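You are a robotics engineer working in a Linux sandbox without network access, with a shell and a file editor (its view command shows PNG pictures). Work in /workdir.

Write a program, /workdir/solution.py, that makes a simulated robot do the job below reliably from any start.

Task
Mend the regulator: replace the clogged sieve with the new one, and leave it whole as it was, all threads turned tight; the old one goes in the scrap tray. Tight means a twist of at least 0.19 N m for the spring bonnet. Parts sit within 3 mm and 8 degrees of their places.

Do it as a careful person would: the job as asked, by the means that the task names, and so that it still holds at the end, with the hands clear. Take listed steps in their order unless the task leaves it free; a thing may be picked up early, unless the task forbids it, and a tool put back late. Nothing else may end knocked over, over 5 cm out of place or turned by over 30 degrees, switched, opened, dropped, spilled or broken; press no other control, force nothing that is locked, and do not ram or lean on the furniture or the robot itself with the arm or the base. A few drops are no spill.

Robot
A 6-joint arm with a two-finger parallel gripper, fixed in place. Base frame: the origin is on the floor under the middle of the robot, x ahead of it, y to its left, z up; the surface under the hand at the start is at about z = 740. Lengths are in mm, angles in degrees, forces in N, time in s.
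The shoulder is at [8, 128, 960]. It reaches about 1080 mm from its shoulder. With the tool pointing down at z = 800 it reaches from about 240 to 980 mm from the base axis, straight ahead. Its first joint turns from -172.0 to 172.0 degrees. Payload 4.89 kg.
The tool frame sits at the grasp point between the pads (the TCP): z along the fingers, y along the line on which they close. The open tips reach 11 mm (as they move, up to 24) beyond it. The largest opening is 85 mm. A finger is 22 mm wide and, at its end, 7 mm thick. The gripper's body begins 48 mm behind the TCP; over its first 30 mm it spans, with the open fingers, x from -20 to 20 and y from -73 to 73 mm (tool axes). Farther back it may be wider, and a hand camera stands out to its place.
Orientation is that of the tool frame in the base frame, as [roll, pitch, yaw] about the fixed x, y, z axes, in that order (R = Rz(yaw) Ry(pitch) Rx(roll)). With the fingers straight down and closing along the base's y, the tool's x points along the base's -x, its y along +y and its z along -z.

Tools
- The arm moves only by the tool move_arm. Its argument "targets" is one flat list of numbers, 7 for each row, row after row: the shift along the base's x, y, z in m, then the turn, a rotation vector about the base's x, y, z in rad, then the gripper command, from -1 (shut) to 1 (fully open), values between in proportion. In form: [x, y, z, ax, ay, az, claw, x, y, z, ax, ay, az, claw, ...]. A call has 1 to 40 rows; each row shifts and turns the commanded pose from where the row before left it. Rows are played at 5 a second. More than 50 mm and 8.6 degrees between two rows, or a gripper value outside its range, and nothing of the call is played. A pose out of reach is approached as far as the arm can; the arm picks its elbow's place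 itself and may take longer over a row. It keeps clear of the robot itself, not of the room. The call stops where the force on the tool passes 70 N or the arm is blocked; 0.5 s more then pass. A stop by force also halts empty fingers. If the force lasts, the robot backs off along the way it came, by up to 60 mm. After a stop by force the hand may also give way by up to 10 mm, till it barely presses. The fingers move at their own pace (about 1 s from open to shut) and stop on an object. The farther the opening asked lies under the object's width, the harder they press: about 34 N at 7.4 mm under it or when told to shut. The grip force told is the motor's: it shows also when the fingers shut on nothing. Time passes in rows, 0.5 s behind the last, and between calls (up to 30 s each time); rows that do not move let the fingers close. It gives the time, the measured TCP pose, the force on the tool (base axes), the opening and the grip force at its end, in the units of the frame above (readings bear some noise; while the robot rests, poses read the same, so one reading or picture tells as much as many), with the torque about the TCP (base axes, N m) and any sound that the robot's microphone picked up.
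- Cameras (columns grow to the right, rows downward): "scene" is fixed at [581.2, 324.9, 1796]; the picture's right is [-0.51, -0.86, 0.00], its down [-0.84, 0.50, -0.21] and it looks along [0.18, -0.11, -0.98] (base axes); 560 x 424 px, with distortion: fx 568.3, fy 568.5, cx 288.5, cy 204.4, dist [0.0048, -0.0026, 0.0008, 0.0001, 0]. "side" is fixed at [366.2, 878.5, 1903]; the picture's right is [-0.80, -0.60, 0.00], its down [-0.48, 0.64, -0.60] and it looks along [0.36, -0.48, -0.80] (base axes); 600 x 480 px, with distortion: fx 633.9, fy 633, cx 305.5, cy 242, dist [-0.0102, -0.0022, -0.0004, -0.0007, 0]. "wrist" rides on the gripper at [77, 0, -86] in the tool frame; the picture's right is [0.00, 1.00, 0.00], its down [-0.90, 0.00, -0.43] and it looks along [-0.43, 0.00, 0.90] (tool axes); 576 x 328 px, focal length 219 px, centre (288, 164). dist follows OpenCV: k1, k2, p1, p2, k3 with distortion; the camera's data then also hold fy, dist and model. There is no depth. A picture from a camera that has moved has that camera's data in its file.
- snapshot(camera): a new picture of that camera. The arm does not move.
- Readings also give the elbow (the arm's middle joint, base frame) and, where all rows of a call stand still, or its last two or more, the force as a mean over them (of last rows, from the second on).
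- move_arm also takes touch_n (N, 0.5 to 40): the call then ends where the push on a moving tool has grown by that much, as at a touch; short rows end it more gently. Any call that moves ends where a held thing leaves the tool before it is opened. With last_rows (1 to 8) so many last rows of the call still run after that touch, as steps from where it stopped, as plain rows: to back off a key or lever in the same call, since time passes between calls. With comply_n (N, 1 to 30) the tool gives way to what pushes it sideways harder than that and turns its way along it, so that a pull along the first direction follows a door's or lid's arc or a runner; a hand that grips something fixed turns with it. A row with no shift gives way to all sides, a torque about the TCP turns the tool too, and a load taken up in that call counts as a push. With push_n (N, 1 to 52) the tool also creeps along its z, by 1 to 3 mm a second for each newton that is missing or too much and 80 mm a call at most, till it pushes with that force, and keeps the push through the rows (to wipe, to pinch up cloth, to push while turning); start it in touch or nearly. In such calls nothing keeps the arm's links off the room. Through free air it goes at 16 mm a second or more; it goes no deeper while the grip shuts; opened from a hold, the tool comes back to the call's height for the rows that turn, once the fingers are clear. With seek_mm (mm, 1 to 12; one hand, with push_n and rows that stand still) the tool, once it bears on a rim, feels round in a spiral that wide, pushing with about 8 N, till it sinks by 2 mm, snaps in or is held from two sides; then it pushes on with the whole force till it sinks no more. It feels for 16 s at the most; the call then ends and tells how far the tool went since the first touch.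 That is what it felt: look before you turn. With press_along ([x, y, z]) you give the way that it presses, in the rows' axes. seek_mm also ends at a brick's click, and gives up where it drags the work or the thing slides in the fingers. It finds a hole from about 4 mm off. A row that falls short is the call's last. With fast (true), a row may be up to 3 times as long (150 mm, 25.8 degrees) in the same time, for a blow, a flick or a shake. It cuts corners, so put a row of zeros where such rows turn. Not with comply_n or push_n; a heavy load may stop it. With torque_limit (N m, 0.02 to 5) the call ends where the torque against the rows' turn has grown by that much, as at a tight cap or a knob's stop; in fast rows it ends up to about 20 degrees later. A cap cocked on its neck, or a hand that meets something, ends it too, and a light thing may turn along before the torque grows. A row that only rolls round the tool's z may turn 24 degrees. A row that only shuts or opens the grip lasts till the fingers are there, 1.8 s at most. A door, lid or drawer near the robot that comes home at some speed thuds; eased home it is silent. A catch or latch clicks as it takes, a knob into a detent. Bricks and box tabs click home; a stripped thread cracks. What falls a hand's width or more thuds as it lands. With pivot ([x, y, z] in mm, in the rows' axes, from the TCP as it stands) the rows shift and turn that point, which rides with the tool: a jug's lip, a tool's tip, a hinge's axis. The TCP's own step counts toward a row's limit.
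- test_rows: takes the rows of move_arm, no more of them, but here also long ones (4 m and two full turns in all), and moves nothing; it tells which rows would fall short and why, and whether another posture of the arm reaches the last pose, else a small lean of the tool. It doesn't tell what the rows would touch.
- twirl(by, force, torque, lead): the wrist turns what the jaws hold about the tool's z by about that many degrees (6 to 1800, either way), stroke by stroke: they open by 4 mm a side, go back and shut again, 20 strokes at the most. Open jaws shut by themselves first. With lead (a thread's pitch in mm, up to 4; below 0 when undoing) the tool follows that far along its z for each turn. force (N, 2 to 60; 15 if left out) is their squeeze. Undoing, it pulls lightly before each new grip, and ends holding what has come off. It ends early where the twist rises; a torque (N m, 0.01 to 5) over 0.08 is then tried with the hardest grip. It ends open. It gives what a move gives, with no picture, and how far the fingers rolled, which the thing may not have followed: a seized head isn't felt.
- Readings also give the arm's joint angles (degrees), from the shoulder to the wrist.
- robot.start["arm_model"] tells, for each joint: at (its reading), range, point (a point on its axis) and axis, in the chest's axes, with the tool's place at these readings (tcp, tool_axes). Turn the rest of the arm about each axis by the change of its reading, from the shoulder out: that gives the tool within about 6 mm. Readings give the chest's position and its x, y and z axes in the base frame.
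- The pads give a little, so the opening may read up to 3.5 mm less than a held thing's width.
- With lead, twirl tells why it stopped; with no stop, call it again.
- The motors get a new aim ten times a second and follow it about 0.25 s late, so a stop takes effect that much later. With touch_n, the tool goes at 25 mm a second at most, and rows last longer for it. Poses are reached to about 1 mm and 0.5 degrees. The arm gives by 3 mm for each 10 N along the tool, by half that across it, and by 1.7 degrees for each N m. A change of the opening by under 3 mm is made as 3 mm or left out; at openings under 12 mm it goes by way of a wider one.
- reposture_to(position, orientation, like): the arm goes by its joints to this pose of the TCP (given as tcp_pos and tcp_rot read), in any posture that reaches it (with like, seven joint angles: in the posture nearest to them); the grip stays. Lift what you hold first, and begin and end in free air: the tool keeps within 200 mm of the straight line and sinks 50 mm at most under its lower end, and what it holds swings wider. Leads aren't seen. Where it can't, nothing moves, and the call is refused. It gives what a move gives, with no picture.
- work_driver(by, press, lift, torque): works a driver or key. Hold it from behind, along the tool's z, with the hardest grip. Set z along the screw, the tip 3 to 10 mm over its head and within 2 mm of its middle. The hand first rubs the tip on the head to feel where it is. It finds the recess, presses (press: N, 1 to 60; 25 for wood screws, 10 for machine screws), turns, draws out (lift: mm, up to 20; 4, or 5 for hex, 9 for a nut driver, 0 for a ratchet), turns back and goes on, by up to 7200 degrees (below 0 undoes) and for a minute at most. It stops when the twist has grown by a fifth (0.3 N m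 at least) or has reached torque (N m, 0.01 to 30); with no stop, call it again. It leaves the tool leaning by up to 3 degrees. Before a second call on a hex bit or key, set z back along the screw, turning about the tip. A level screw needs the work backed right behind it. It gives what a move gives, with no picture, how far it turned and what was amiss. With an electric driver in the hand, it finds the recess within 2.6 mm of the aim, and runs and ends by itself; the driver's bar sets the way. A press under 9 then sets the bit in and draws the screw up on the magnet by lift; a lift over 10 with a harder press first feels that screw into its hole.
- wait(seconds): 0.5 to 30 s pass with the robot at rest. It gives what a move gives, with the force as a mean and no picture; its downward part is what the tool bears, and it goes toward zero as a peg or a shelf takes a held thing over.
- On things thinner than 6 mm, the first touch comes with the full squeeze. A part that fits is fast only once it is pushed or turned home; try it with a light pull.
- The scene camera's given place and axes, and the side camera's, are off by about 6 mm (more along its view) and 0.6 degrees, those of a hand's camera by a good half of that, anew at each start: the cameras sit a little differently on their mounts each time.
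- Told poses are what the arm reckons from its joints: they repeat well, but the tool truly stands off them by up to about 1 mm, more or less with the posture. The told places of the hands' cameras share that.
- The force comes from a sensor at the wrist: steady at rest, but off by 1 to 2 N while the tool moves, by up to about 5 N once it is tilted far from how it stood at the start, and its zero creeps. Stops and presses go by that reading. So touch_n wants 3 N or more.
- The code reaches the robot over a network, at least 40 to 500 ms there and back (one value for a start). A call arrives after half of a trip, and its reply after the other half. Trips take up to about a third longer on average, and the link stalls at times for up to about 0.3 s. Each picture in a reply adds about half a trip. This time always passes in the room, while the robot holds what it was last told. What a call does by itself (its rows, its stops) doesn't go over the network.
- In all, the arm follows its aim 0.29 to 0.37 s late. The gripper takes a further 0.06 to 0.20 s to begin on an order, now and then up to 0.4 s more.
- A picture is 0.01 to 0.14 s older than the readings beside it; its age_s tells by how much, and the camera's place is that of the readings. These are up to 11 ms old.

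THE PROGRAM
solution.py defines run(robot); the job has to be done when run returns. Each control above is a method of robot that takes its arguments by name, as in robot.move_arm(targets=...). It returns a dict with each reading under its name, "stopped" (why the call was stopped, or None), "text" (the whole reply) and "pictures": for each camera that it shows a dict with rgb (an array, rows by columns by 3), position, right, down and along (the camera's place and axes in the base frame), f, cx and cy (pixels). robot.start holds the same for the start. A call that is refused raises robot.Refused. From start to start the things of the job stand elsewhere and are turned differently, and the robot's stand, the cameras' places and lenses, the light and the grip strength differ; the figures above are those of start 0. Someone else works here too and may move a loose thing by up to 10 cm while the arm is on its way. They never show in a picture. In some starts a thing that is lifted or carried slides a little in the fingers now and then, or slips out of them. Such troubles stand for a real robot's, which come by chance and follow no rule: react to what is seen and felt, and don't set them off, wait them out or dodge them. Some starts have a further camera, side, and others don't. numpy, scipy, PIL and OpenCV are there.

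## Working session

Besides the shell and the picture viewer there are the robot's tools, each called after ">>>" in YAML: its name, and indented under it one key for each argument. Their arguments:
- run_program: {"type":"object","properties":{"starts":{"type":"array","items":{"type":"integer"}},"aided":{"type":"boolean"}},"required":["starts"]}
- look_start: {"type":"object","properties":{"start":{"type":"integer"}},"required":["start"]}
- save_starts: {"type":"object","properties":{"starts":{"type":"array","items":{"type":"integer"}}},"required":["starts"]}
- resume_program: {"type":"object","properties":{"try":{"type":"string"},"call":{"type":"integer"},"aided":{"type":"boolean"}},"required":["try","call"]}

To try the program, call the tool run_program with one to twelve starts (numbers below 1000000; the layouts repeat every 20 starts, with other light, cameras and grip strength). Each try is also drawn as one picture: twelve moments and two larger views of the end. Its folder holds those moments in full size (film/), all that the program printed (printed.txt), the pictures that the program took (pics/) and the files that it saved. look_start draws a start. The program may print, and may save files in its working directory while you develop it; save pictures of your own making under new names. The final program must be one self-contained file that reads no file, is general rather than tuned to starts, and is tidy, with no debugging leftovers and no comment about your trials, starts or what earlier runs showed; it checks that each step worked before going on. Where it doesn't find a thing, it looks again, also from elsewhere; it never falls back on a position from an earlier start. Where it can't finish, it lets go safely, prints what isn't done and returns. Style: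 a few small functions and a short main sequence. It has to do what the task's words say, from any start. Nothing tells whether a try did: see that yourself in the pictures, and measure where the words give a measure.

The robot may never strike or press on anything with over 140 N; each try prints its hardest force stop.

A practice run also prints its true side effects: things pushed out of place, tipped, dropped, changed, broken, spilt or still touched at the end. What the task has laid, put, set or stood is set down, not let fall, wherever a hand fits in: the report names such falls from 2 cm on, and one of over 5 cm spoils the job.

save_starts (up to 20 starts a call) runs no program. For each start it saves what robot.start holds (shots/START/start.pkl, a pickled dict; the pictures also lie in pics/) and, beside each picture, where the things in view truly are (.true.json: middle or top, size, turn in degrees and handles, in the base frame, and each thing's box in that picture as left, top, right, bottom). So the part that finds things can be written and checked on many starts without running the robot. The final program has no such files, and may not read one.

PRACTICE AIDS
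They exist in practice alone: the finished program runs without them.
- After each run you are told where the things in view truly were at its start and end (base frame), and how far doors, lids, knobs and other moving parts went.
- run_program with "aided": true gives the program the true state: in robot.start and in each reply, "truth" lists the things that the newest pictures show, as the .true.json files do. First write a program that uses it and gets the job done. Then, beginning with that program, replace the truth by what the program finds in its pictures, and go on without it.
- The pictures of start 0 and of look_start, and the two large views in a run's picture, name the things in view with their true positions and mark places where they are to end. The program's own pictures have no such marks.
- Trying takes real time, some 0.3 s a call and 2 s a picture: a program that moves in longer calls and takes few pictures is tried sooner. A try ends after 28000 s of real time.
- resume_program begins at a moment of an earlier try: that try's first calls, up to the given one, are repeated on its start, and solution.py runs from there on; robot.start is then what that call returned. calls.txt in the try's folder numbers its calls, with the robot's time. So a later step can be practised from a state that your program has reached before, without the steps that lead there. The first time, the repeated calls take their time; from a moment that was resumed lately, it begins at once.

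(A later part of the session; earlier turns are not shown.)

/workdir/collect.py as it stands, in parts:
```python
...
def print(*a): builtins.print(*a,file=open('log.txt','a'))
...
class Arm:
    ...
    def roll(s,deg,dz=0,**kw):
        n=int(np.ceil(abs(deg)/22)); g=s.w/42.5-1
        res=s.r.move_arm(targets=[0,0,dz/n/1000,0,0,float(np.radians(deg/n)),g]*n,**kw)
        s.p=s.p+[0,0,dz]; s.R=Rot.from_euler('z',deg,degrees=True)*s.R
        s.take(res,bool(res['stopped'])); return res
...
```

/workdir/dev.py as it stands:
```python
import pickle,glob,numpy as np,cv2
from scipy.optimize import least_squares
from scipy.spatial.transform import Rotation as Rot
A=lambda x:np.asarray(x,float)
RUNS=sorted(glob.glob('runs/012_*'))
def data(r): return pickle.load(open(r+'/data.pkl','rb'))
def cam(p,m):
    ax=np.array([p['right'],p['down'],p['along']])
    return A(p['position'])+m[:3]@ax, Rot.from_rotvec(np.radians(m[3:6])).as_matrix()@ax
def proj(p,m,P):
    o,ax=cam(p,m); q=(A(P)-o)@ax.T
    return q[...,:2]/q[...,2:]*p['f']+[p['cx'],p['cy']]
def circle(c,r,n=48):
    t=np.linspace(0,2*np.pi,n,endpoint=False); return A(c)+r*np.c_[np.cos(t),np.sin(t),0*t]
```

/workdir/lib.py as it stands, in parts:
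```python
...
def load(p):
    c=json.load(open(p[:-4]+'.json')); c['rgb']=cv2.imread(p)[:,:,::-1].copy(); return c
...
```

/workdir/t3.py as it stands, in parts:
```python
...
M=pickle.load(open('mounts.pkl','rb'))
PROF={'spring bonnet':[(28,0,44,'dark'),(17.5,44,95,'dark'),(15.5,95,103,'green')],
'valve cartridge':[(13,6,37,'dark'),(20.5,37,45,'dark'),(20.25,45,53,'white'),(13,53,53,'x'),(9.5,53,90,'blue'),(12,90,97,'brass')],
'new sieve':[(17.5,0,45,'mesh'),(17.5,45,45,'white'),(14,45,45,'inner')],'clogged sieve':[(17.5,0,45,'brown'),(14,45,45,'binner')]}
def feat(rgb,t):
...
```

View /workdir/v/a.png

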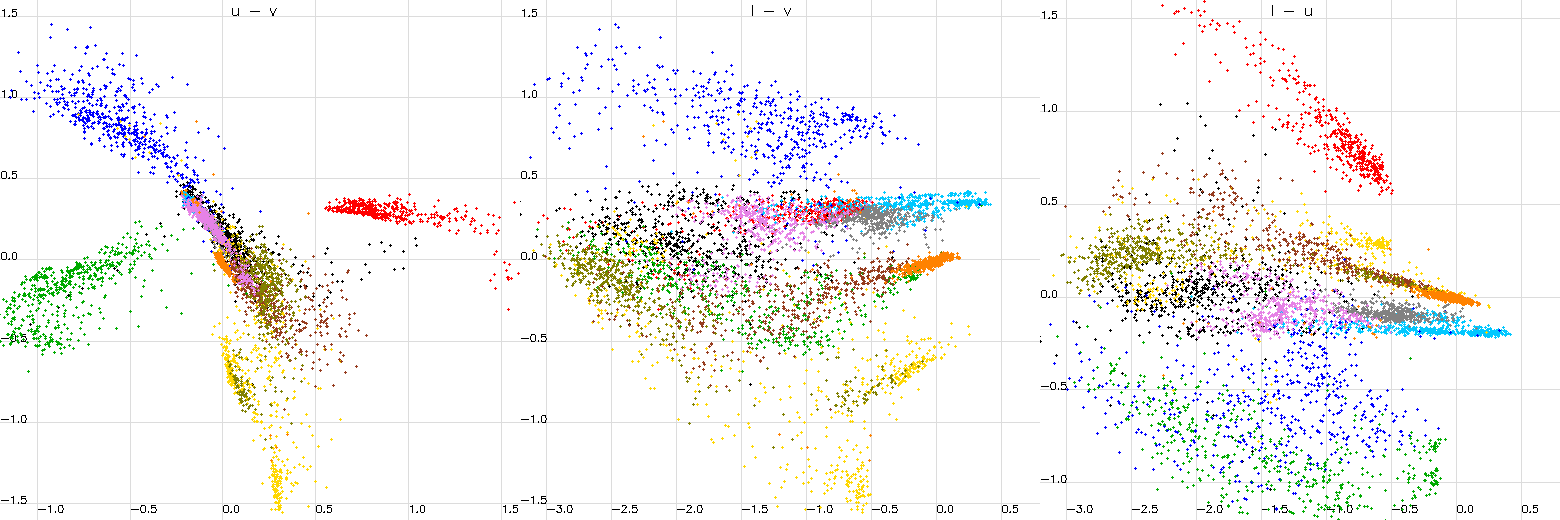

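```bash
cd /workdir && cat > vis.py <<'E'
from dataclasses import dataclass

import cv2
import numpy as np
from scipy.optimize import least_squares
from scipy.spatial.transform import Rotation

TABLE = 740.0
RIM = TABLE + 85
UP = np.array([0.0, 0.0, 1.0])
ZOOM = 2

COLOURS = {
    "wood": ((-0.75, -0.09, -0.2), (0.4, 0.11, 0.11)),
    "green": ((-9, -9, -9), (9, -0.35, 0.25)),
    "blue": ((-9, -9, 0.5), (9, -0.25, 9)),
    "red": ((-9, 0.52, -0.15), (9, 9, 0.6)),
    "brass": ((-9, -0.1, -9), (9, 0.5, -0.35)),
    "pale": ((-1.2, -0.27, 0.14), (9, 0.04, 0.5)),
    "dark": ((-9, -0.3, -0.35), (-0.7, 0.5, 0.55)),
    "brown": ((-9, 0.05, -0.6), (-0.3, 0.8, 0.1)),
}


@dataclass(eq=False)
class Part:
    name: str
    profile: tuple
    key: int
    width: float
    grip: float
    seat: float
    lying: tuple = None


BONNET = Part("spring bonnet", ((28, 0, 44, "dark"), (17.5, 44, 95, "dark"), (15.5, 95, 103, "green")), 2, 35, 73, TABLE + 73, (104,39.6))
VALVE = Part("valve cartridge", ((13, 6, 37, "dark"), (20.5, 37, 45, "dark"), (20.25, 45, 53, "pale"), (13, 53, 53, "dark"),
                       (9, 53, 90, "blue"), (12, 90, 97, "brass")), 2, 41, 51, TABLE + 60)
OLD = Part("clogged sieve", ((17.5, 0, 45, "brown"), (14, 0, 0, "dark"), (14, 45, 45, "dark")), 0, 35, 57, TABLE + 52, (90,17.5))
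NEW = Part("new sieve", ((17.5, 0, 45, "pale"), (14, 0, 0, "dark"), (14, 45, 45, "dark")), 0, 35, 51, TABLE + 52, (90,17.5))


def direction(heading, tilt=90):
    heading, tilt = np.radians([heading, tilt])
    return np.array([np.sin(tilt) * np.cos(heading), np.sin(tilt) * np.sin(heading), np.cos(tilt)])


class View:
    def __init__(self, picture, wood, mount):
        self.picture = picture
        axes = np.array([picture[k] for k in ("right", "down", "along")])
        self.origin = picture["position"] + mount[:3] @ axes
        self.axes = Rotation.from_rotvec(mount[3:], degrees=True).as_matrix() @ axes
        self.focal = picture["f"] * ZOOM
        self.centre = (np.array([picture["cx"], picture["cy"]]) + 0.5) * ZOOM - 0.5
        rgb = cv2.GaussianBlur(picture["rgb"].astype(np.float32), (0, 0), 0.6)
        rgb = cv2.resize(rgb, None, fx=ZOOM, fy=ZOOM)
        red, green, blue = cv2.split(np.log((rgb / np.float32(wood) + 0.04) / 1.04))
        tone = cv2.merge([green, red - green, blue - green])
        self.masks = {name: cv2.inRange(tone, *box) > 0 for name, box in COLOURS.items()}
        self.size = np.array(tone.shape[1::-1])

    def project(self, points):
        local = (points - self.origin) @ self.axes.T
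        return local[..., :2] / np.maximum(local[..., 2:], 10) * self.focal + self.centre

    def on_level(self, pixels, z):
        rays = np.insert((pixels - self.centre) / self.focal, 2, 1, axis=-1) @ self.axes
        return self.origin + rays * (z - self.origin[2]) / np.minimum(rays[..., 2:], -0.05)

    def match(self, part, foot, axis=UP, hidden=0):
        side = np.cross(axis, [0.6, 0.8, 0.01] if axis[2] > 0.7 else UP)
        side /= np.linalg.norm(side)
        angles = np.linspace(0, 2 * np.pi, 32, endpoint=False)[:, None]
        circle = np.cos(angles) * side + np.sin(angles) * np.cross(axis, side)
        eye = (self.origin - foot) @ axis
        pieces = [(r, max(low, hidden), high, colour) for r, low, high, colour in part.profile if high >= hidden]
        pieces.sort(key=lambda p: (-abs(np.clip(eye, p[1], p[2]) - eye), -p[0]))
        outlines = [self.project(foot + np.vstack([r * circle + low * axis, r * circle + high * axis])) for r, low, high, _ in pieces]
        corner = np.clip(np.min(outlines, (0, 1)).astype(int) - 6, 0, self.size - 1)
        end = np.clip(np.max(outlines, (0, 1)).astype(int) + 7, corner + 1, self.size)
        window = np.s_[corner[1]:end[1], corner[0]:end[0]]
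        drawn = np.zeros((end - corner)[::-1], np.uint8)
        names = list(COLOURS)
        for outline, piece in zip(outlines, pieces):
            cv2.fillConvexPoly(drawn, cv2.convexHull(((outline - corner) * 16).astype(np.int32)), names.index(piece[3]), shift=4)
        counts = {}
        for colour in {p[3] for p in pieces}:
            area = drawn == names.index(colour)
            counts[colour] = (np.count_nonzero(area & self.masks[colour][window]), np.count_nonzero(area))
        return counts


def score(counts):
    return sum(2 * a - b for a, b in counts.values())


def climb(rate, start, steps, rounds=6):
    best, steps = np.array(start, float), np.array(steps, float)
    value = rate(best)
    for _ in range(rounds):
        for _ in range(12):
            tries = [best + sign * step for step in np.diag(steps) for sign in (-1, 1)]
            values = [rate(t) for t in tries]
            if max(values) <= value:
                break
            best, value = tries[np.argmax(values)], max(values)
        steps /= 2
    return best
E
cat > t4.py <<'E'
from vis import *
import pickle,glob,time,sys
from dev import data,RUNS
M=pickle.load(open('mounts.pkl','rb'))
P={p.name:p for p in(BONNET,VALVE,OLD,NEW)}
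E={}
t0=time.time()
for r in RUNS:
    D=data(r); wood=np.median(np.concatenate([d['pic']['rgb'][:130].reshape(-1,3) for d in D if d['tag']=='cal']),0)
    reg=np.array([t for t in D[0]['truth'] if t['name']=='spring bonnet'][0]['centre'][:2]); off=M[r][6:8]-reg
    for d in D:
        w=d['tag'].split(' ',1)
        if w[0] not in('above','grasp','held','lifted'): continue
        T=[q for q in d['truth'] if q['name']==w[1]]
        if not T or T[0]['tilt']>2: continue
        T=T[0]; foot=np.array([*T['centre'][:2],T['foot_top_z'][0]]); part=P[w[1]]
        seated=np.linalg.norm(foot[:2]-reg)<5 and foot[2]<820
        hid=max(0,RIM-foot[2]) if seated and part is not BONNET else 0
        v=View(d['pic'],wood,M[r][:6])
        x=climb(lambda x:score(v.match(part,foot+[*x,0],UP,hid)),[2,-1],[2,2])
        c=v.match(part,foot+[*x,0],UP,hid)
        E.setdefault((w[1],w[0],bool(seated)),[]).append((x-off,{k:a/max(b,1) for k,(a,b) in c.items()}))
for k,v in sorted(E.items()):
    e=np.array([a for a,b in v]); print(k,len(v),'mean',e.mean(0).round(2),'sd',e.std(0).round(2),{c:round(min(b[c] for a,b in v),2) for c in v[0][1]})
print(time.time()-t0)
E
python3 t4.py
```

```text
('clogged sieve', 'above', True) 10 mean [0.58 0.19] sd [0.5 0.2] {'dark': np.float64(0.0), 'brown': np.float64(0.73)}
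('clogged sieve', 'grasp', True) 10 mean [-0.2   0.15] sd [0.64 0.59] {'dark': np.float64(0.59), 'brown': np.float64(0.9)}
('clogged sieve', 'held', True) 10 mean [0.19 0.26] sd [0.51 0.95] {'dark': np.float64(0.76), 'brown': np.float64(0.92)}
('clogged sieve', 'lifted', False) 10 mean [2.07 0.32] sd [1.66 0.7 ] {'dark': np.float64(0.44), 'brown': np.float64(0.77)}
('new sieve', 'above', False) 8 mean [0.61 0.02] sd [0.2  0.36] {'dark': np.float64(0.77), 'pale': np.float64(0.96)}
('new sieve', 'grasp', False) 8 mean [1.57 0.06] sd [0.39 0.26] {'dark': np.float64(1.0), 'pale': np.float64(0.92)}
('new sieve', 'held', False) 8 mean [1.65 0.36] sd [0.42 0.35] {'dark': np.float64(1.0), 'pale': np.float64(0.88)}
('new sieve', 'lifted', False) 8 mean [1.48 0.18] sd [0.53 0.38] {'dark': np.float64(1.0), 'pale': np.float64(0.89)}
('spring bonnet', 'above', False) 10 mean [-0.25 -0.06] sd [0.3  0.33] {'dark': np.float64(0.89), 'green': np.float64(0.95)}
('spring bonnet', 'grasp', False) 10 mean [-1.01  0.21] sd [0.39 0.32] {'dark': np.float64(0.95), 'green': np.float64(0.89)}
('spring bonnet', 'grasp', True) 10 mean [-1.25  0.23] sd [0.34 0.12] {'dark': np.float64(0.97), 'green': np.float64(0.92)}
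('spring bonnet', 'held', False) 10 mean [-1.15  0.34] sd [0.38 0.26] {'dark': np.float64(0.97), 'green': np.float64(0.57)}
('spring bonnet', 'lifted', False) 18 mean [-1.17  0.26] sd [0.46 0.32] {'dark': np.float64(0.96), 'green': np.float64(0.67)}
('valve cartridge', 'above', False) 11 mean [ 0.38 -0.18] sd [0.41 0.35] {'dark': np.float64(0.15), 'brass': np.float64(0.84), 'pale': np.float64(1.0), 'blue': np.float64(0.33)}
('valve cartridge', 'above', True) 10 mean [0.47 0.01] sd [0.34 0.16] {'dark': np.float64(0.2), 'brass': np.float64(0.84), 'pale': np.float64(1.0), 'blue': np.float64(0.55)}
('valve cartridge', 'grasp', False) 11 mean [1.   0.28] sd [0.37 0.2 ] {'dark': np.float64(0.72), 'brass': np.float64(0.59), 'pale': np.float64(0.95), 'blue': np.float64(0.78)}
('valve cartridge', 'grasp', True) 10 mean [0.87 0.25] sd [0.29 0.18] {'dark': np.float64(0.7), 'brass': np.float64(0.57), 'pale': np.float64(0.96), 'blue': np.float64(0.78)}
('valve cartridge', 'held', False) 11 mean [1.01 0.41] sd [0.44 0.32] {'dark': np.float64(0.74), 'brass': np.float64(0.51), 'pale': np.float64(0.78), 'blue': np.float64(0.72)}
('valve cartridge', 'held', True) 10 mean [0.83 0.35] sd [0.37 0.26] {'dark': np.float64(0.74), 'brass': np.float64(0.52), 'pale': np.float64(0.83), 'blue': np.float64(0.72)}
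('valve cartridge', 'lifted', False) 20 mean [0.91 0.28] sd [0.39 0.31] {'dark': np.float64(0.69), 'brass': np.float64(0.53), 'pale': np.float64(0.78), 'blue': np.float64(0.7)}
6.642086982727051
```

```bash
cd /workdir && python3 - <<'E'
s=open('vis.py').read()
s=s.replace('''        self.picture = picture
        axes = np.array([picture[k] for k in ("right", "down", "along")])
        self.origin = picture["position"] + mount[:3] @ axes
        self.axes = Rotation.from_rotvec(mount[3:], degrees=True).as_matrix() @ axes
''','''        self.picture = picture
        self.remount(mount)
''').replace('''    def project(self''','''    def remount(self, mount):
        axes = np.array([self.picture[k] for k in ("right", "down", "along")])
        self.origin = self.picture["position"] + mount[:3] @ axes
        self.axes = Rotation.from_rotvec(mount[3:], degrees=True).as_matrix() @ axes
        return self

    def project(self''')
open('vis.py','w').write(s)
E
cat > t5.py <<'E'
from vis import *
import pickle,glob,time,sys
from dev import data,RUNS
M=pickle.load(open('mounts.pkl','rb'))
DD={r:data(r) for r in RUNS}
WOOD={r:np.median(np.concatenate([d['pic']['rgb'][:130].reshape(-1,3) for d in D if d['tag']=='cal']),0) for r,D in DD.items()}
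VIEW={}
def view(r,i):
    if (r,i) not in VIEW: VIEW[r,i]=View(DD[r][i]['pic'],WOOD[r],np.zeros(6))
    return VIEW[r,i]
def calib(views,xy,knob,passes=3):
    x=np.r_[np.zeros(6),xy]
    for _ in range(passes):
        seen=[]
        for v in views:
            v.remount(x[:6]); s=climb(lambda s:score(v.match(knob,np.r_[s,BONNET.seat])),x[6:],[2,2])
            seen.append(v.project(np.r_[s,BONNET.seat+100]))
        f=least_squares(lambda x:np.r_[np.ravel([v.remount(x[:6]).project(np.r_[x[6:],BONNET.seat+100])-s for v,s in zip(views,seen)])/.6,x[:3]/3,x[3:6]/.35],x)
        x=f.x
    return x,np.sqrt(np.mean(f.fun[:-6]**2))*.6
def bias(MM,which=('above','grasp')):
    P={p.name:p for p in(BONNET,VALVE,OLD,NEW)}; E={}
    for r,D in DD.items():
        reg=np.array([t for t in D[0]['truth'] if t['name']=='spring bonnet'][0]['centre'][:2]); off=MM[r][6:8]-reg
        for i,d in enumerate(D):
            w=d['tag'].split(' ',1)
            if w[0] not in which: continue
            T=[q for q in d['truth'] if q['name']==w[1]]
            if not T or T[0]['tilt']>2: continue
            T=T[0]; foot=np.array([*T['centre'][:2],T['foot_top_z'][0]]); part=P[w[1]]
            seated=np.linalg.norm(foot[:2]-reg)<5 and foot[2]<820
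            hid=max(0,RIM-foot[2]) if seated and part is not BONNET else 0
            v=view(r,i).remount(MM[r][:6])
            x=climb(lambda x:score(v.match(part,foot+[*x,0],UP,hid)),[2,-1],[2,2]); c=v.match(part,foot+[*x,0],UP,hid)
            E.setdefault((w[1],w[0],bool(seated)),[]).append((x-off,{k:a/max(b,1) for k,(a,b) in c.items()}))
    for k,v in sorted(E.items()):
        e=np.array([a for a,b in v]); print(k,len(v),'mean',e.mean(0).round(2),'sd',e.std(0).round(2),{c:round(float(min(b[c] for a,b in v)),2) for c in v[0][1]})
if __name__=='__main__':
  BONNET.profile=((28,0,43,'dark'),(17,43,95,'dark'),(15.2,95.5,101.5,'green'),(13.3,101.5,104,'green'))
  for name,knob in (('knob',Part('k',BONNET.profile[2:],0,0,0,0)),):
    MM={};R=[]
    for r,D in DD.items():
        reg=np.array([t for t in D[0]['truth'] if t['name']=='spring bonnet'][0]['centre'][:2])
        MM[r],e=calib([view(r,i) for i,d in enumerate(D) if d['tag']=='cal'],reg+[3,-2],knob); R.append(np.r_[MM[r]-M[r],e])
    print(name,np.mean(R,0).round(2),np.std(R,0).round(2)); bias(MM)
  pickle.dump(MM,open('mounts2.pkl','wb'))
E
time python3 t5.py
```

```text
knob [-0.33 -0.26  0.16  0.3  -0.07  0.02  0.04 -0.17  1.12] [0.19 0.48 0.48 0.07 0.09 0.09 0.13 0.14 0.23]
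('clogged sieve', 'above', True) 10 mean [1.36 0.24] sd [0.68 0.17] {'brown': 0.72, 'dark': 0.0}
('clogged sieve', 'grasp', True) 10 mean [0.29 0.27] sd [1.04 0.73] {'brown': 0.9, 'dark': 0.61}
('new sieve', 'above', False) 8 mean [1.61 0.12] sd [0.3 0.4] {'pale': 0.95, 'dark': 0.77}
('new sieve', 'grasp', False) 8 mean [2.13 0.06] sd [0.7  0.29] {'pale': 0.91, 'dark': 1.0}
('spring bonnet', 'above', False) 10 mean [0.49 0.07] sd [0.24 0.2 ] {'green': 0.98, 'dark': 0.86}
('spring bonnet', 'grasp', False) 10 mean [-1.58  0.11] sd [0.76 0.33] {'green': 0.91, 'dark': 0.94}
('spring bonnet', 'grasp', True) 10 mean [-1.75  0.19] sd [0.68 0.2 ] {'green': 0.94, 'dark': 0.95}
('valve cartridge', 'above', False) 11 mean [ 1.08 -0.03] sd [0.42 0.37] {'blue': 0.32, 'brass': 0.83, 'pale': 1.0, 'dark': 0.15}
('valve cartridge', 'above', True) 10 mean [ 1.18 -0.  ] sd [0.31 0.26] {'blue': 0.52, 'brass': 0.85, 'pale': 1.0, 'dark': 0.19}
('valve cartridge', 'grasp', False) 11 mean [1.23 0.24] sd [1.01 0.19] {'blue': 0.76, 'brass': 0.59, 'pale': 0.95, 'dark': 0.72}
('valve cartridge', 'grasp', True) 10 mean [1.19 0.19] sd [0.76 0.14] {'blue': 0.75, 'brass': 0.58, 'pale': 0.96, 'dark': 0.69}
real	0m8.182s
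user	0m6.940s
sys	0m1.517s
```

```bash
cd /workdir && cat > t6.py <<'E'
from t5 import *
from dev import circle
def cen(v,xy,pieces):
    uv=v.project(np.vstack([circle([*xy,BONNET.seat+z],r) for r,z in pieces]))
    h=cv2.convexHull(uv.astype(np.float32),returnPoints=False)[:,0]; q=uv[h]; n=np.roll(q,-1,0)
    cr=q[:,0]*n[:,1]-q[:,1]*n[:,0]; return ((q+n)*cr[:,None]).sum(0)/(3*cr.sum())
def obs(v,wood,guess,mode):
    if mode=='log': m=v.masks['green']
    else:
        im=cv2.resize(v.picture['rgb'].astype(np.float32),None,fx=2,fy=2)/wood
        m=im[...,1]-im[...,0]*.75-im[...,2]*.25>mode
    n,lab,st,ce=cv2.connectedComponentsWithStats(m.astype(np.uint8))
    return ce[min([i for i in range(1,n) if st[i,4]>800],key=lambda i:np.linalg.norm(ce[i]-guess))]
BONNET.profile=((28,0,43,'dark'),(17,43,95,'dark'),(15.2,95.5,101.5,'green'),(13.3,101.5,104,'green'))
for mode in ('log',.1,.14):
 for pieces in ([(15.4,95.5),(15.4,101.5),(13.5,104)],[(15.4,96),(15.4,103)],None):
  MM={};R=[]
  for r,D in DD.items():
    reg=np.array([t for t in D[0]['truth'] if t['name']=='spring bonnet'][0]['centre'][:2])
    V=[view(r,i).remount(np.zeros(6)) for i,d in enumerate(D) if d['tag']=='cal']
    O=[obs(v,WOOD[r],v.project(np.r_[reg,912]),mode) for v in V]
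    f=least_squares(lambda x:np.r_[np.ravel([(cen(v.remount(x[:6]),x[6:],pieces) if pieces else v.remount(x[:6]).project(np.r_[x[6:],912.5]))-s for v,s in zip(V,O)])/.6,x[:3]/3,x[3:6]/.35],np.r_[np.zeros(6),reg])
    MM[r]=f.x; R.append(np.r_[f.x-M[r],np.sqrt(np.mean(f.fun[:-6]**2))*.6])
  print(mode,pieces,np.mean(R,0).round(2),np.std(R,0).round(2))
  del OLD.profile; OLD.profile=NEW.profile
  import io,contextlib
  b=io.StringIO()
  with contextlib.redirect_stdout(b): bias(MM)
  for l in b.getvalue().split('\n'):
    if l and 'clogged' not in l and not('True' in l and 'grasp' in l): print('    ',l.split('{')[0])
E
python3 t6.py
```

```text
log [(15.4, 95.5), (15.4, 101.5), (13.5, 104)] [-0.02 -0.38  0.03  0.17 -0.01  0.01  0.06  0.02  0.51] [0.09 0.08 0.19 0.04 0.04 0.03 0.05 0.06 0.14]
     ('new sieve', 'above', False) 8 mean [ 0.93 -0.06] sd [0.26 0.36] 
     ('new sieve', 'grasp', False) 8 mean [1.55 0.01] sd [0.36 0.26] 
     ('spring bonnet', 'above', False) 10 mean [-0.08  0.03] sd [0.33 0.35] 
     ('spring bonnet', 'grasp', False) 10 mean [-1.93  0.13] sd [0.5  0.33] 
     ('valve cartridge', 'above', False) 11 mean [ 0.49 -0.12] sd [0.34 0.2 ] 
     ('valve cartridge', 'above', True) 10 mean [ 0.55 -0.02] sd [0.33 0.22] 
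     ('valve cartridge', 'grasp', False) 11 mean [0.81 0.26] sd [0.41 0.21] 
log [(15.4, 96), (15.4, 103)] [-0.01  0.07 -0.98  0.17 -0.01  0.01  0.05  0.02  0.5 ] [0.09 0.08 0.19 0.04 0.04 0.03 0.05 0.06 0.15]
     ('new sieve', 'above', False) 8 mean [ 1.13 -0.11] sd [0.16 0.38] 
     ('new sieve', 'grasp', False) 8 mean [2.28 0.02] sd [0.36 0.38] 
     ('spring bonnet', 'above', False) 10 mean [ 0.06 -0.03] sd [0.32 0.26] 
     ('spring bonnet', 'grasp', False) 10 mean [-1.02  0.06] sd [0.55 0.29] 
     ('valve cartridge', 'above', False) 11 mean [ 0.81 -0.18] sd [0.33 0.29] 
     ('valve cartridge', 'above', True) 10 mean [ 0.85 -0.01] sd [0.32 0.15] 
     ('valve cartridge', 'grasp', False) 11 mean [1.74 0.23] sd [0.5  0.18] 
log None [-0.03  0.89  0.28  0.01 -0.01  0.01  0.07  0.01  0.56] [0.09 0.1  0.22 0.04 0.04 0.03 0.05 0.06 0.14]
     ('new sieve', 'above', False) 8 mean [ 1.55 -0.07] sd [0.21 0.4 ] 
     ('new sieve', 'grasp', False) 8 mean [2.54 0.02] sd [0.37 0.28] 
     ('spring bonnet', 'above', False) 10 mean [ 0.55 -0.08] sd [0.26 0.33] 
     ('spring bonnet', 'grasp', False) 10 mean [-0.75  0.11] sd [0.53 0.35] 
     ('valve cartridge', 'above', False) 11 mean [ 1.22 -0.14] sd [0.37 0.23] 
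     ('valve cartridge', 'above', True) 10 mean [ 1.38 -0.03] sd [0.27 0.2 ] 
     ('valve cartridge', 'grasp', False) 11 mean [1.92 0.3 ] sd [0.4 0.2] 
0.1 [(15.4, 95.5), (15.4, 101.5), (13.5, 104)] [-0.11 -0.44  1.25 -0.04 -0.05 -0.01  0.02  0.04  0.41] [0.06 0.06 0.18 0.02 0.03 0.01 0.01 0.02 0.1 ]
     ('new sieve', 'above', False) 8 mean [ 0.39 -0.05] sd [0.21 0.29] 
     ('new sieve', 'grasp', False) 8 mean [0.6  0.06] sd [0.32 0.26] 
     ('spring bonnet', 'above', False) 10 mean [-0.53 -0.01] sd [0.28 0.24] 
     ('spring bonnet', 'grasp', False) 10 mean [-2.58  0.12] sd [0.39 0.37] 
     ('valve cartridge', 'above', False) 11 mean [ 0.2  -0.01] sd [0.4  0.33] 
     ('valve cartridge', 'above', True) 10 mean [ 0.24 -0.03] sd [0.37 0.26] 
     ('valve cartridge', 'grasp', False) 11 mean [0.03 0.27] sd [0.38 0.22] 
0.1 [(15.4, 96), (15.4, 103)] [-0.11  0.01  0.24 -0.04 -0.05 -0.01  0.02  0.04  0.39] [0.06 0.06 0.18 0.02 0.03 0.01 0.01 0.02 0.1 ]
     ('new sieve', 'above', False) 8 mean [ 0.55 -0.04] sd [0.16 0.3 ] 
     ('new sieve', 'grasp', False) 8 mean [ 1.43 -0.01] sd [0.35 0.27] 
     ('spring bonnet', 'above', False) 10 mean [-0.36  0.07] sd [0.28 0.25] 
     ('spring bonnet', 'grasp', False) 10 mean [-1.89  0.08] sd [0.5  0.35] 
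     ('valve cartridge', 'above', False) 11 mean [ 0.23 -0.13] sd [0.35 0.33] 
     ('valve cartridge', 'above', True) 10 mean [ 0.4  -0.06] sd [0.28 0.23] 
     ('valve cartridge', 'grasp', False) 11 mean [0.84 0.23] sd [0.33 0.21] 
0.1 None [-0.13  0.82  1.5  -0.21 -0.05 -0.01  0.04  0.03  0.47] [0.06 0.09 0.19 0.03 0.03 0.01 0.01 0.02 0.11]
     ('new sieve', 'above', False) 8 mean [ 1.   -0.02] sd [0.17 0.37] 
     ('new sieve', 'grasp', False) 8 mean [1.69 0.07] sd [0.39 0.28] 
     ('spring bonnet', 'above', False) 10 mean [0.17 0.04] sd [0.29 0.27] 
     ('spring bonnet', 'grasp', False) 10 mean [-1.56  0.11] sd [0.41 0.34] 
     ('valve cartridge', 'above', False) 11 mean [ 0.92 -0.02] sd [0.39 0.34] 
     ('valve cartridge', 'above', True) 10 mean [1.  0.1] sd [0.34 0.18] 
     ('valve cartridge', 'grasp', False) 11 mean [1.1  0.23] sd [0.33 0.22] 
0.14 [(15.4, 95.5), (15.4, 101.5), (13.5, 104)] [-0.14 -0.44  1.4  -0.05 -0.06 -0.02  0.03  0.02  0.44] [0.07 0.06 0.22 0.02 0.03 0.01 0.01 0.02 0.11]
     ('new sieve', 'above', False) 8 mean [ 0.38 -0.04] sd [0.21 0.32] 
     ('new sieve', 'grasp', False) 8 mean [0.51 0.08] sd [0.4  0.26] 
     ('spring bonnet', 'above', False) 10 mean [-0.55  0.04] sd [0.28 0.24] 
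     ('spring bonnet', 'grasp', False) 10 mean [-2.65  0.16] sd [0.48 0.36] 
     ('valve cartridge', 'above', False) 11 mean [ 0.13 -0.01] sd [0.37 0.39] 
     ('valve cartridge', 'above', True) 10 mean [ 0.19 -0.02] sd [0.35 0.27] 
     ('valve cartridge', 'grasp', False) 11 mean [-0.09  0.25] sd [0.35 0.21] 
0.14 [(15.4, 96), (15.4, 103)] [-0.13  0.    0.38 -0.05 -0.06 -0.02  0.03  0.02  0.42] [0.07 0.06 0.21 0.02 0.03 0.01 0.01 0.02 0.11]
     ('new sieve', 'above', False) 8 mean [0.58 0.06] sd [0.17 0.36] 
     ('new sieve', 'grasp', False) 8 mean [1.33 0.02] sd [0.34 0.27] 
     ('spring bonnet', 'above', False) 10 mean [-0.34  0.07] sd [0.29 0.3 ] 
     ('spring bonnet', 'grasp', False) 10 mean [-1.99  0.1 ] sd [0.45 0.34] 
     ('valve cartridge', 'above', False) 11 mean [ 0.19 -0.12] sd [0.36 0.43] 
     ('valve cartridge', 'above', True) 10 mean [ 0.41 -0.06] sd [0.3  0.17] 
     ('valve cartridge', 'grasp', False) 11 mean [0.75 0.27] sd [0.33 0.19] 
0.14 None [-0.15  0.83  1.65 -0.22 -0.06 -0.01  0.04  0.01  0.51] [0.08 0.09 0.23 0.03 0.03 0.01 0.01 0.02 0.12]
     ('new sieve', 'above', False) 8 mean [1.01 0.07] sd [0.17 0.38] 
     ('new sieve', 'grasp', False) 8 mean [1.59 0.08] sd [0.39 0.27] 
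     ('spring bonnet', 'above', False) 10 mean [0.17 0.07] sd [0.31 0.21] 
     ('spring bonnet', 'grasp', False) 10 mean [-1.63  0.12] sd [0.4  0.35] 
     ('valve cartridge', 'above', False) 11 mean [ 0.8  -0.04] sd [0.35 0.46] 
     ('valve cartridge', 'above', True) 10 mean [0.95 0.03] sd [0.31 0.2 ] 
     ('valve cartridge', 'grasp', False) 11 mean [1.   0.27] sd [0.39 0.22] 
```

```bash
cd /workdir && cat > t7.py <<'E'
exec(open('t6.py').read().split("BONNET.profile=")[0])
import io,contextlib
def cal(pieces,mode='log',use=range(9)):
  MM={};R=[]
  for r,D in DD.items():
    reg=np.array([t for t in D[0]['truth'] if t['name']=='spring bonnet'][0]['centre'][:2])
    V=[view(r,i+1).remount(np.zeros(6)) for i in use]
    O=[obs(v,WOOD[r],v.project(np.r_[reg,912]),mode) for v in V]
    f=least_squares(lambda x:np.r_[np.ravel([cen(v.remount(x[:6]),x[6:],pieces)-s for v,s in zip(V,O)])/.6,x[:3]/3,x[3:6]/.35],np.r_[np.zeros(6),reg])
    MM[r]=f.x; R.append(np.r_[f.x-M[r],np.sqrt(np.mean(f.fun[:-6]**2))*.6])
  print(pieces,np.mean(R,0).round(2)); return MM
def show(MM,*keys):
  b=io.StringIO()
  with contextlib.redirect_stdout(b): bias(MM)
  for l in b.getvalue().split('\n'):
    if any(k in l for k in keys) and not('True' in l and 'grasp' in l): print('    ',l)
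if __name__=='__main__':
  for p in ([(15.4,94),(15.4,102),(13.5,104)],[(15.4,93),(15.4,102),(13.5,104)],[(15.4,94),(15.4,104)],[(15.4,92),(15.4,104)],[(17,93),(17,104)]):
    show(cal(p),'valve','new')
E
python3 t7.py | cut -c1-110
```

```text
[(15.4, 94), (15.4, 102), (13.5, 104)] [-0.01 -0.51  0.25  0.17 -0.    0.01  0.05  0.02  0.49]
     ('new sieve', 'above', False) 8 mean [ 0.84 -0.1 ] sd [0.23 0.38] {'dark': 0.77, 'pale': 0.96}
     ('new sieve', 'grasp', False) 8 mean [1.37 0.02] sd [0.41 0.26] {'dark': 1.0, 'pale': 0.91}
     ('valve cartridge', 'above', False) 11 mean [ 0.54 -0.05] sd [0.43 0.3 ] {'dark': 0.16, 'pale': 0.99, 'bl
     ('valve cartridge', 'above', True) 10 mean [ 0.6  -0.02] sd [0.34 0.23] {'dark': 0.21, 'pale': 1.0, 'blue
     ('valve cartridge', 'grasp', False) 11 mean [0.61 0.27] sd [0.34 0.19] {'dark': 0.72, 'pale': 0.95, 'blue
[(15.4, 93), (15.4, 102), (13.5, 104)] [-0.01 -0.67  0.57  0.17 -0.    0.01  0.04  0.03  0.48]
     ('new sieve', 'above', False) 8 mean [ 0.71 -0.05] sd [0.24 0.38] {'dark': 0.77, 'pale': 0.95}
     ('new sieve', 'grasp', False) 8 mean [1.07 0.03] sd [0.36 0.29] {'dark': 1.0, 'pale': 0.91}
     ('valve cartridge', 'above', False) 11 mean [ 0.45 -0.04] sd [0.43 0.22] {'dark': 0.15, 'pale': 0.99, 'bl
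     ('valve cartridge', 'above', True) 10 mean [ 0.37 -0.07] sd [0.27 0.26] {'dark': 0.19, 'pale': 1.0, 'blue
     ('valve cartridge', 'grasp', False) 11 mean [0.33 0.24] sd [0.34 0.2 ] {'dark': 0.72, 'pale': 0.96, 'blue
[(15.4, 94), (15.4, 104)] [-0.01  0.02 -0.91  0.17 -0.    0.01  0.04  0.03  0.48]
     ('new sieve', 'above', False) 8 mean [ 1.08 -0.1 ] sd [0.16 0.37] {'dark': 0.78, 'pale': 0.97}
     ('new sieve', 'grasp', False) 8 mean [2.19 0.01] sd [0.34 0.36] {'dark': 1.0, 'pale': 0.91}
     ('valve cartridge', 'above', False) 11 mean [ 0.72 -0.11] sd [0.38 0.22] {'dark': 0.15, 'pale': 0.99, 'bl
     ('valve cartridge', 'above', True) 10 mean [ 0.76 -0.04] sd [0.29 0.2 ] {'dark': 0.2, 'pale': 1.0, 'blue'
     ('valve cartridge', 'grasp', False) 11 mean [1.64 0.24] sd [0.52 0.18] {'dark': 0.71, 'pale': 0.95, 'blue
[(15.4, 92), (15.4, 104)] [-0.   -0.28 -0.29  0.16 -0.    0.01  0.03  0.03  0.47]
     ('new sieve', 'above', False) 8 mean [ 0.88 -0.06] sd [0.21 0.37] {'dark': 0.78, 'pale': 0.97}
     ('new sieve', 'grasp', False) 8 mean [ 1.7  -0.04] sd [0.39 0.3 ] {'dark': 1.0, 'pale': 0.91}
     ('valve cartridge', 'above', False) 11 mean [ 0.53 -0.15] sd [0.4  0.26] {'dark': 0.14, 'pale': 0.99, 'bl
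     ('valve cartridge', 'above', True) 10 mean [ 0.64 -0.03] sd [0.34 0.12] {'dark': 0.21, 'pale': 1.0, 'blue
     ('valve cartridge', 'grasp', False) 11 mean [1.06 0.28] sd [0.37 0.17] {'dark': 0.72, 'pale': 0.95, 'blue
[(17, 93), (17, 104)] [-0.   -0.33 -0.81  0.2  -0.    0.01  0.04  0.03  0.47]
     ('new sieve', 'above', False) 8 mean [ 0.81 -0.06] sd [0.16 0.42] {'dark': 0.77, 'pale': 0.96}
     ('new sieve', 'grasp', False) 8 mean [1.85 0.02] sd [0.36 0.34] {'dark': 1.0, 'pale': 0.91}
     ('valve cartridge', 'above', False) 11 mean [ 0.5  -0.11] sd [0.33 0.23] {'dark': 0.15, 'pale': 0.99, 'bl
     ('valve cartridge', 'above', True) 10 mean [ 0.52 -0.07] sd [0.3  0.25] {'dark': 0.2, 'pale': 1.0, 'blue'
     ('valve cartridge', 'grasp', False) 11 mean [1.21 0.25] sd [0.39 0.21] {'dark': 0.72, 'pale': 0.95, 'blue
```

```bash
cd /workdir && cat > t8.py <<'E'
exec(open('t7.py').read().split("if __name__")[0])
MM=cal([(15.4,95),(15.4,101.5),(13.5,104)],.12,use=[0,2,3,4,5,7,8]); pickle.dump(MM,open('mounts2.pkl','wb'))
show(MM,'valve')
for prof in (((17.5,0,45,'pale'),(14,0,0,'dark'),(14,45,45,'dark')),((17.3,1,45,'pale'),(13.5,45,45,'dark')),((17.3,0,45,'pale'),(14.5,45,45,'dark')),((17,0,45,'pale'),(12,45,45,'dark'))):
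    NEW.profile=prof; print(prof); show(MM,'new')
for prof in (((28,0,43,'dark'),(17,43,95,'dark'),(15.2,95,102,'green')),((27,2,43,'dark'),(17,43,93,'dark'),(15.2,93,101,'green')),((27,2,43,'dark'),(17,43,94,'dark'),(15,94,102,'green')),((28,0,41,'dark'),(17,41,94,'dark'),(14.7,94,102.5,'green'))):
    BONNET.profile=prof; print(prof); show(MM,'bonnet')
E
python3 t8.py | cut -c1-150
```

```text
[(15.4, 95), (15.4, 101.5), (13.5, 104)] [-0.06 -0.45  1.56 -0.07 -0.03 -0.01  0.02  0.02  0.38]
     ('valve cartridge', 'above', False) 11 mean [ 0.07 -0.07] sd [0.41 0.26] {'blue': 0.33, 'dark': 0.15, 'brass': 0.82, 'pale': 0.99}
     ('valve cartridge', 'above', True) 10 mean [0.14 0.01] sd [0.3  0.28] {'blue': 0.54, 'dark': 0.2, 'brass': 0.82, 'pale': 0.99}
     ('valve cartridge', 'grasp', False) 11 mean [-0.18  0.24] sd [0.36 0.26] {'blue': 0.75, 'dark': 0.72, 'brass': 0.58, 'pale': 0.96}
((17.5, 0, 45, 'pale'), (14, 0, 0, 'dark'), (14, 45, 45, 'dark'))
     ('new sieve', 'above', False) 8 mean [ 0.39 -0.08] sd [0.27 0.36] {'dark': 0.76, 'pale': 0.96}
     ('new sieve', 'grasp', False) 8 mean [0.5  0.13] sd [0.34 0.29] {'dark': 0.99, 'pale': 0.9}
((17.3, 1, 45, 'pale'), (13.5, 45, 45, 'dark'))
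     ('new sieve', 'above', False) 8 mean [-0.05 -0.05] sd [0.22 0.33] {'dark': 0.81, 'pale': 0.95}
     ('new sieve', 'grasp', False) 8 mean [0.29 0.01] sd [0.32 0.34] {'dark': 1.0, 'pale': 0.9}
((17.3, 0, 45, 'pale'), (14.5, 45, 45, 'dark'))
     ('new sieve', 'above', False) 8 mean [ 0.72 -0.09] sd [0.21 0.33] {'dark': 0.72, 'pale': 0.98}
     ('new sieve', 'grasp', False) 8 mean [0.59 0.1 ] sd [0.34 0.28] {'dark': 0.94, 'pale': 0.92}
((17, 0, 45, 'pale'), (12, 45, 45, 'dark'))
     ('new sieve', 'above', False) 8 mean [-1.21 -0.02] sd [0.31 0.5 ] {'dark': 0.91, 'pale': 0.9}
     ('new sieve', 'grasp', False) 8 mean [ 0.32 -0.05] sd [0.87 0.43] {'dark': 1.0, 'pale': 0.81}
((28, 0, 43, 'dark'), (17, 43, 95, 'dark'), (15.2, 95, 102, 'green'))
     ('spring bonnet', 'above', False) 10 mean [-0.62  0.01] sd [0.24 0.34] {'dark': 0.88, 'green': 0.97}
     ('spring bonnet', 'grasp', False) 10 mean [-2.51  0.19] sd [0.37 0.32] {'dark': 0.94, 'green': 0.89}
((27, 2, 43, 'dark'), (17, 43, 93, 'dark'), (15.2, 93, 101, 'green'))
     ('spring bonnet', 'above', False) 10 mean [-0.42 -0.02] sd [0.22 0.27] {'dark': 0.89, 'green': 0.98}
     ('spring bonnet', 'grasp', False) 10 mean [-1.02  0.01] sd [0.46 0.35] {'dark': 0.98, 'green': 0.91}
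((27, 2, 43, 'dark'), (17, 43, 94, 'dark'), (15, 94, 102, 'green'))
     ('spring bonnet', 'above', False) 10 mean [-0.74 -0.03] sd [0.28 0.34] {'dark': 0.88, 'green': 0.98}
     ('spring bonnet', 'grasp', False) 10 mean [-2.17  0.06] sd [0.44 0.39] {'dark': 0.97, 'green': 0.9}
((28, 0, 41, 'dark'), (17, 41, 94, 'dark'), (14.7, 94, 102.5, 'green'))
     ('spring bonnet', 'above', False) 10 mean [-0.74  0.16] sd [0.32 0.33] {'dark': 0.86, 'green': 0.99}
     ('spring bonnet', 'grasp', False) 10 mean [-2.44  0.1 ] sd [0.42 0.32] {'dark': 0.94, 'green': 0.91}
```

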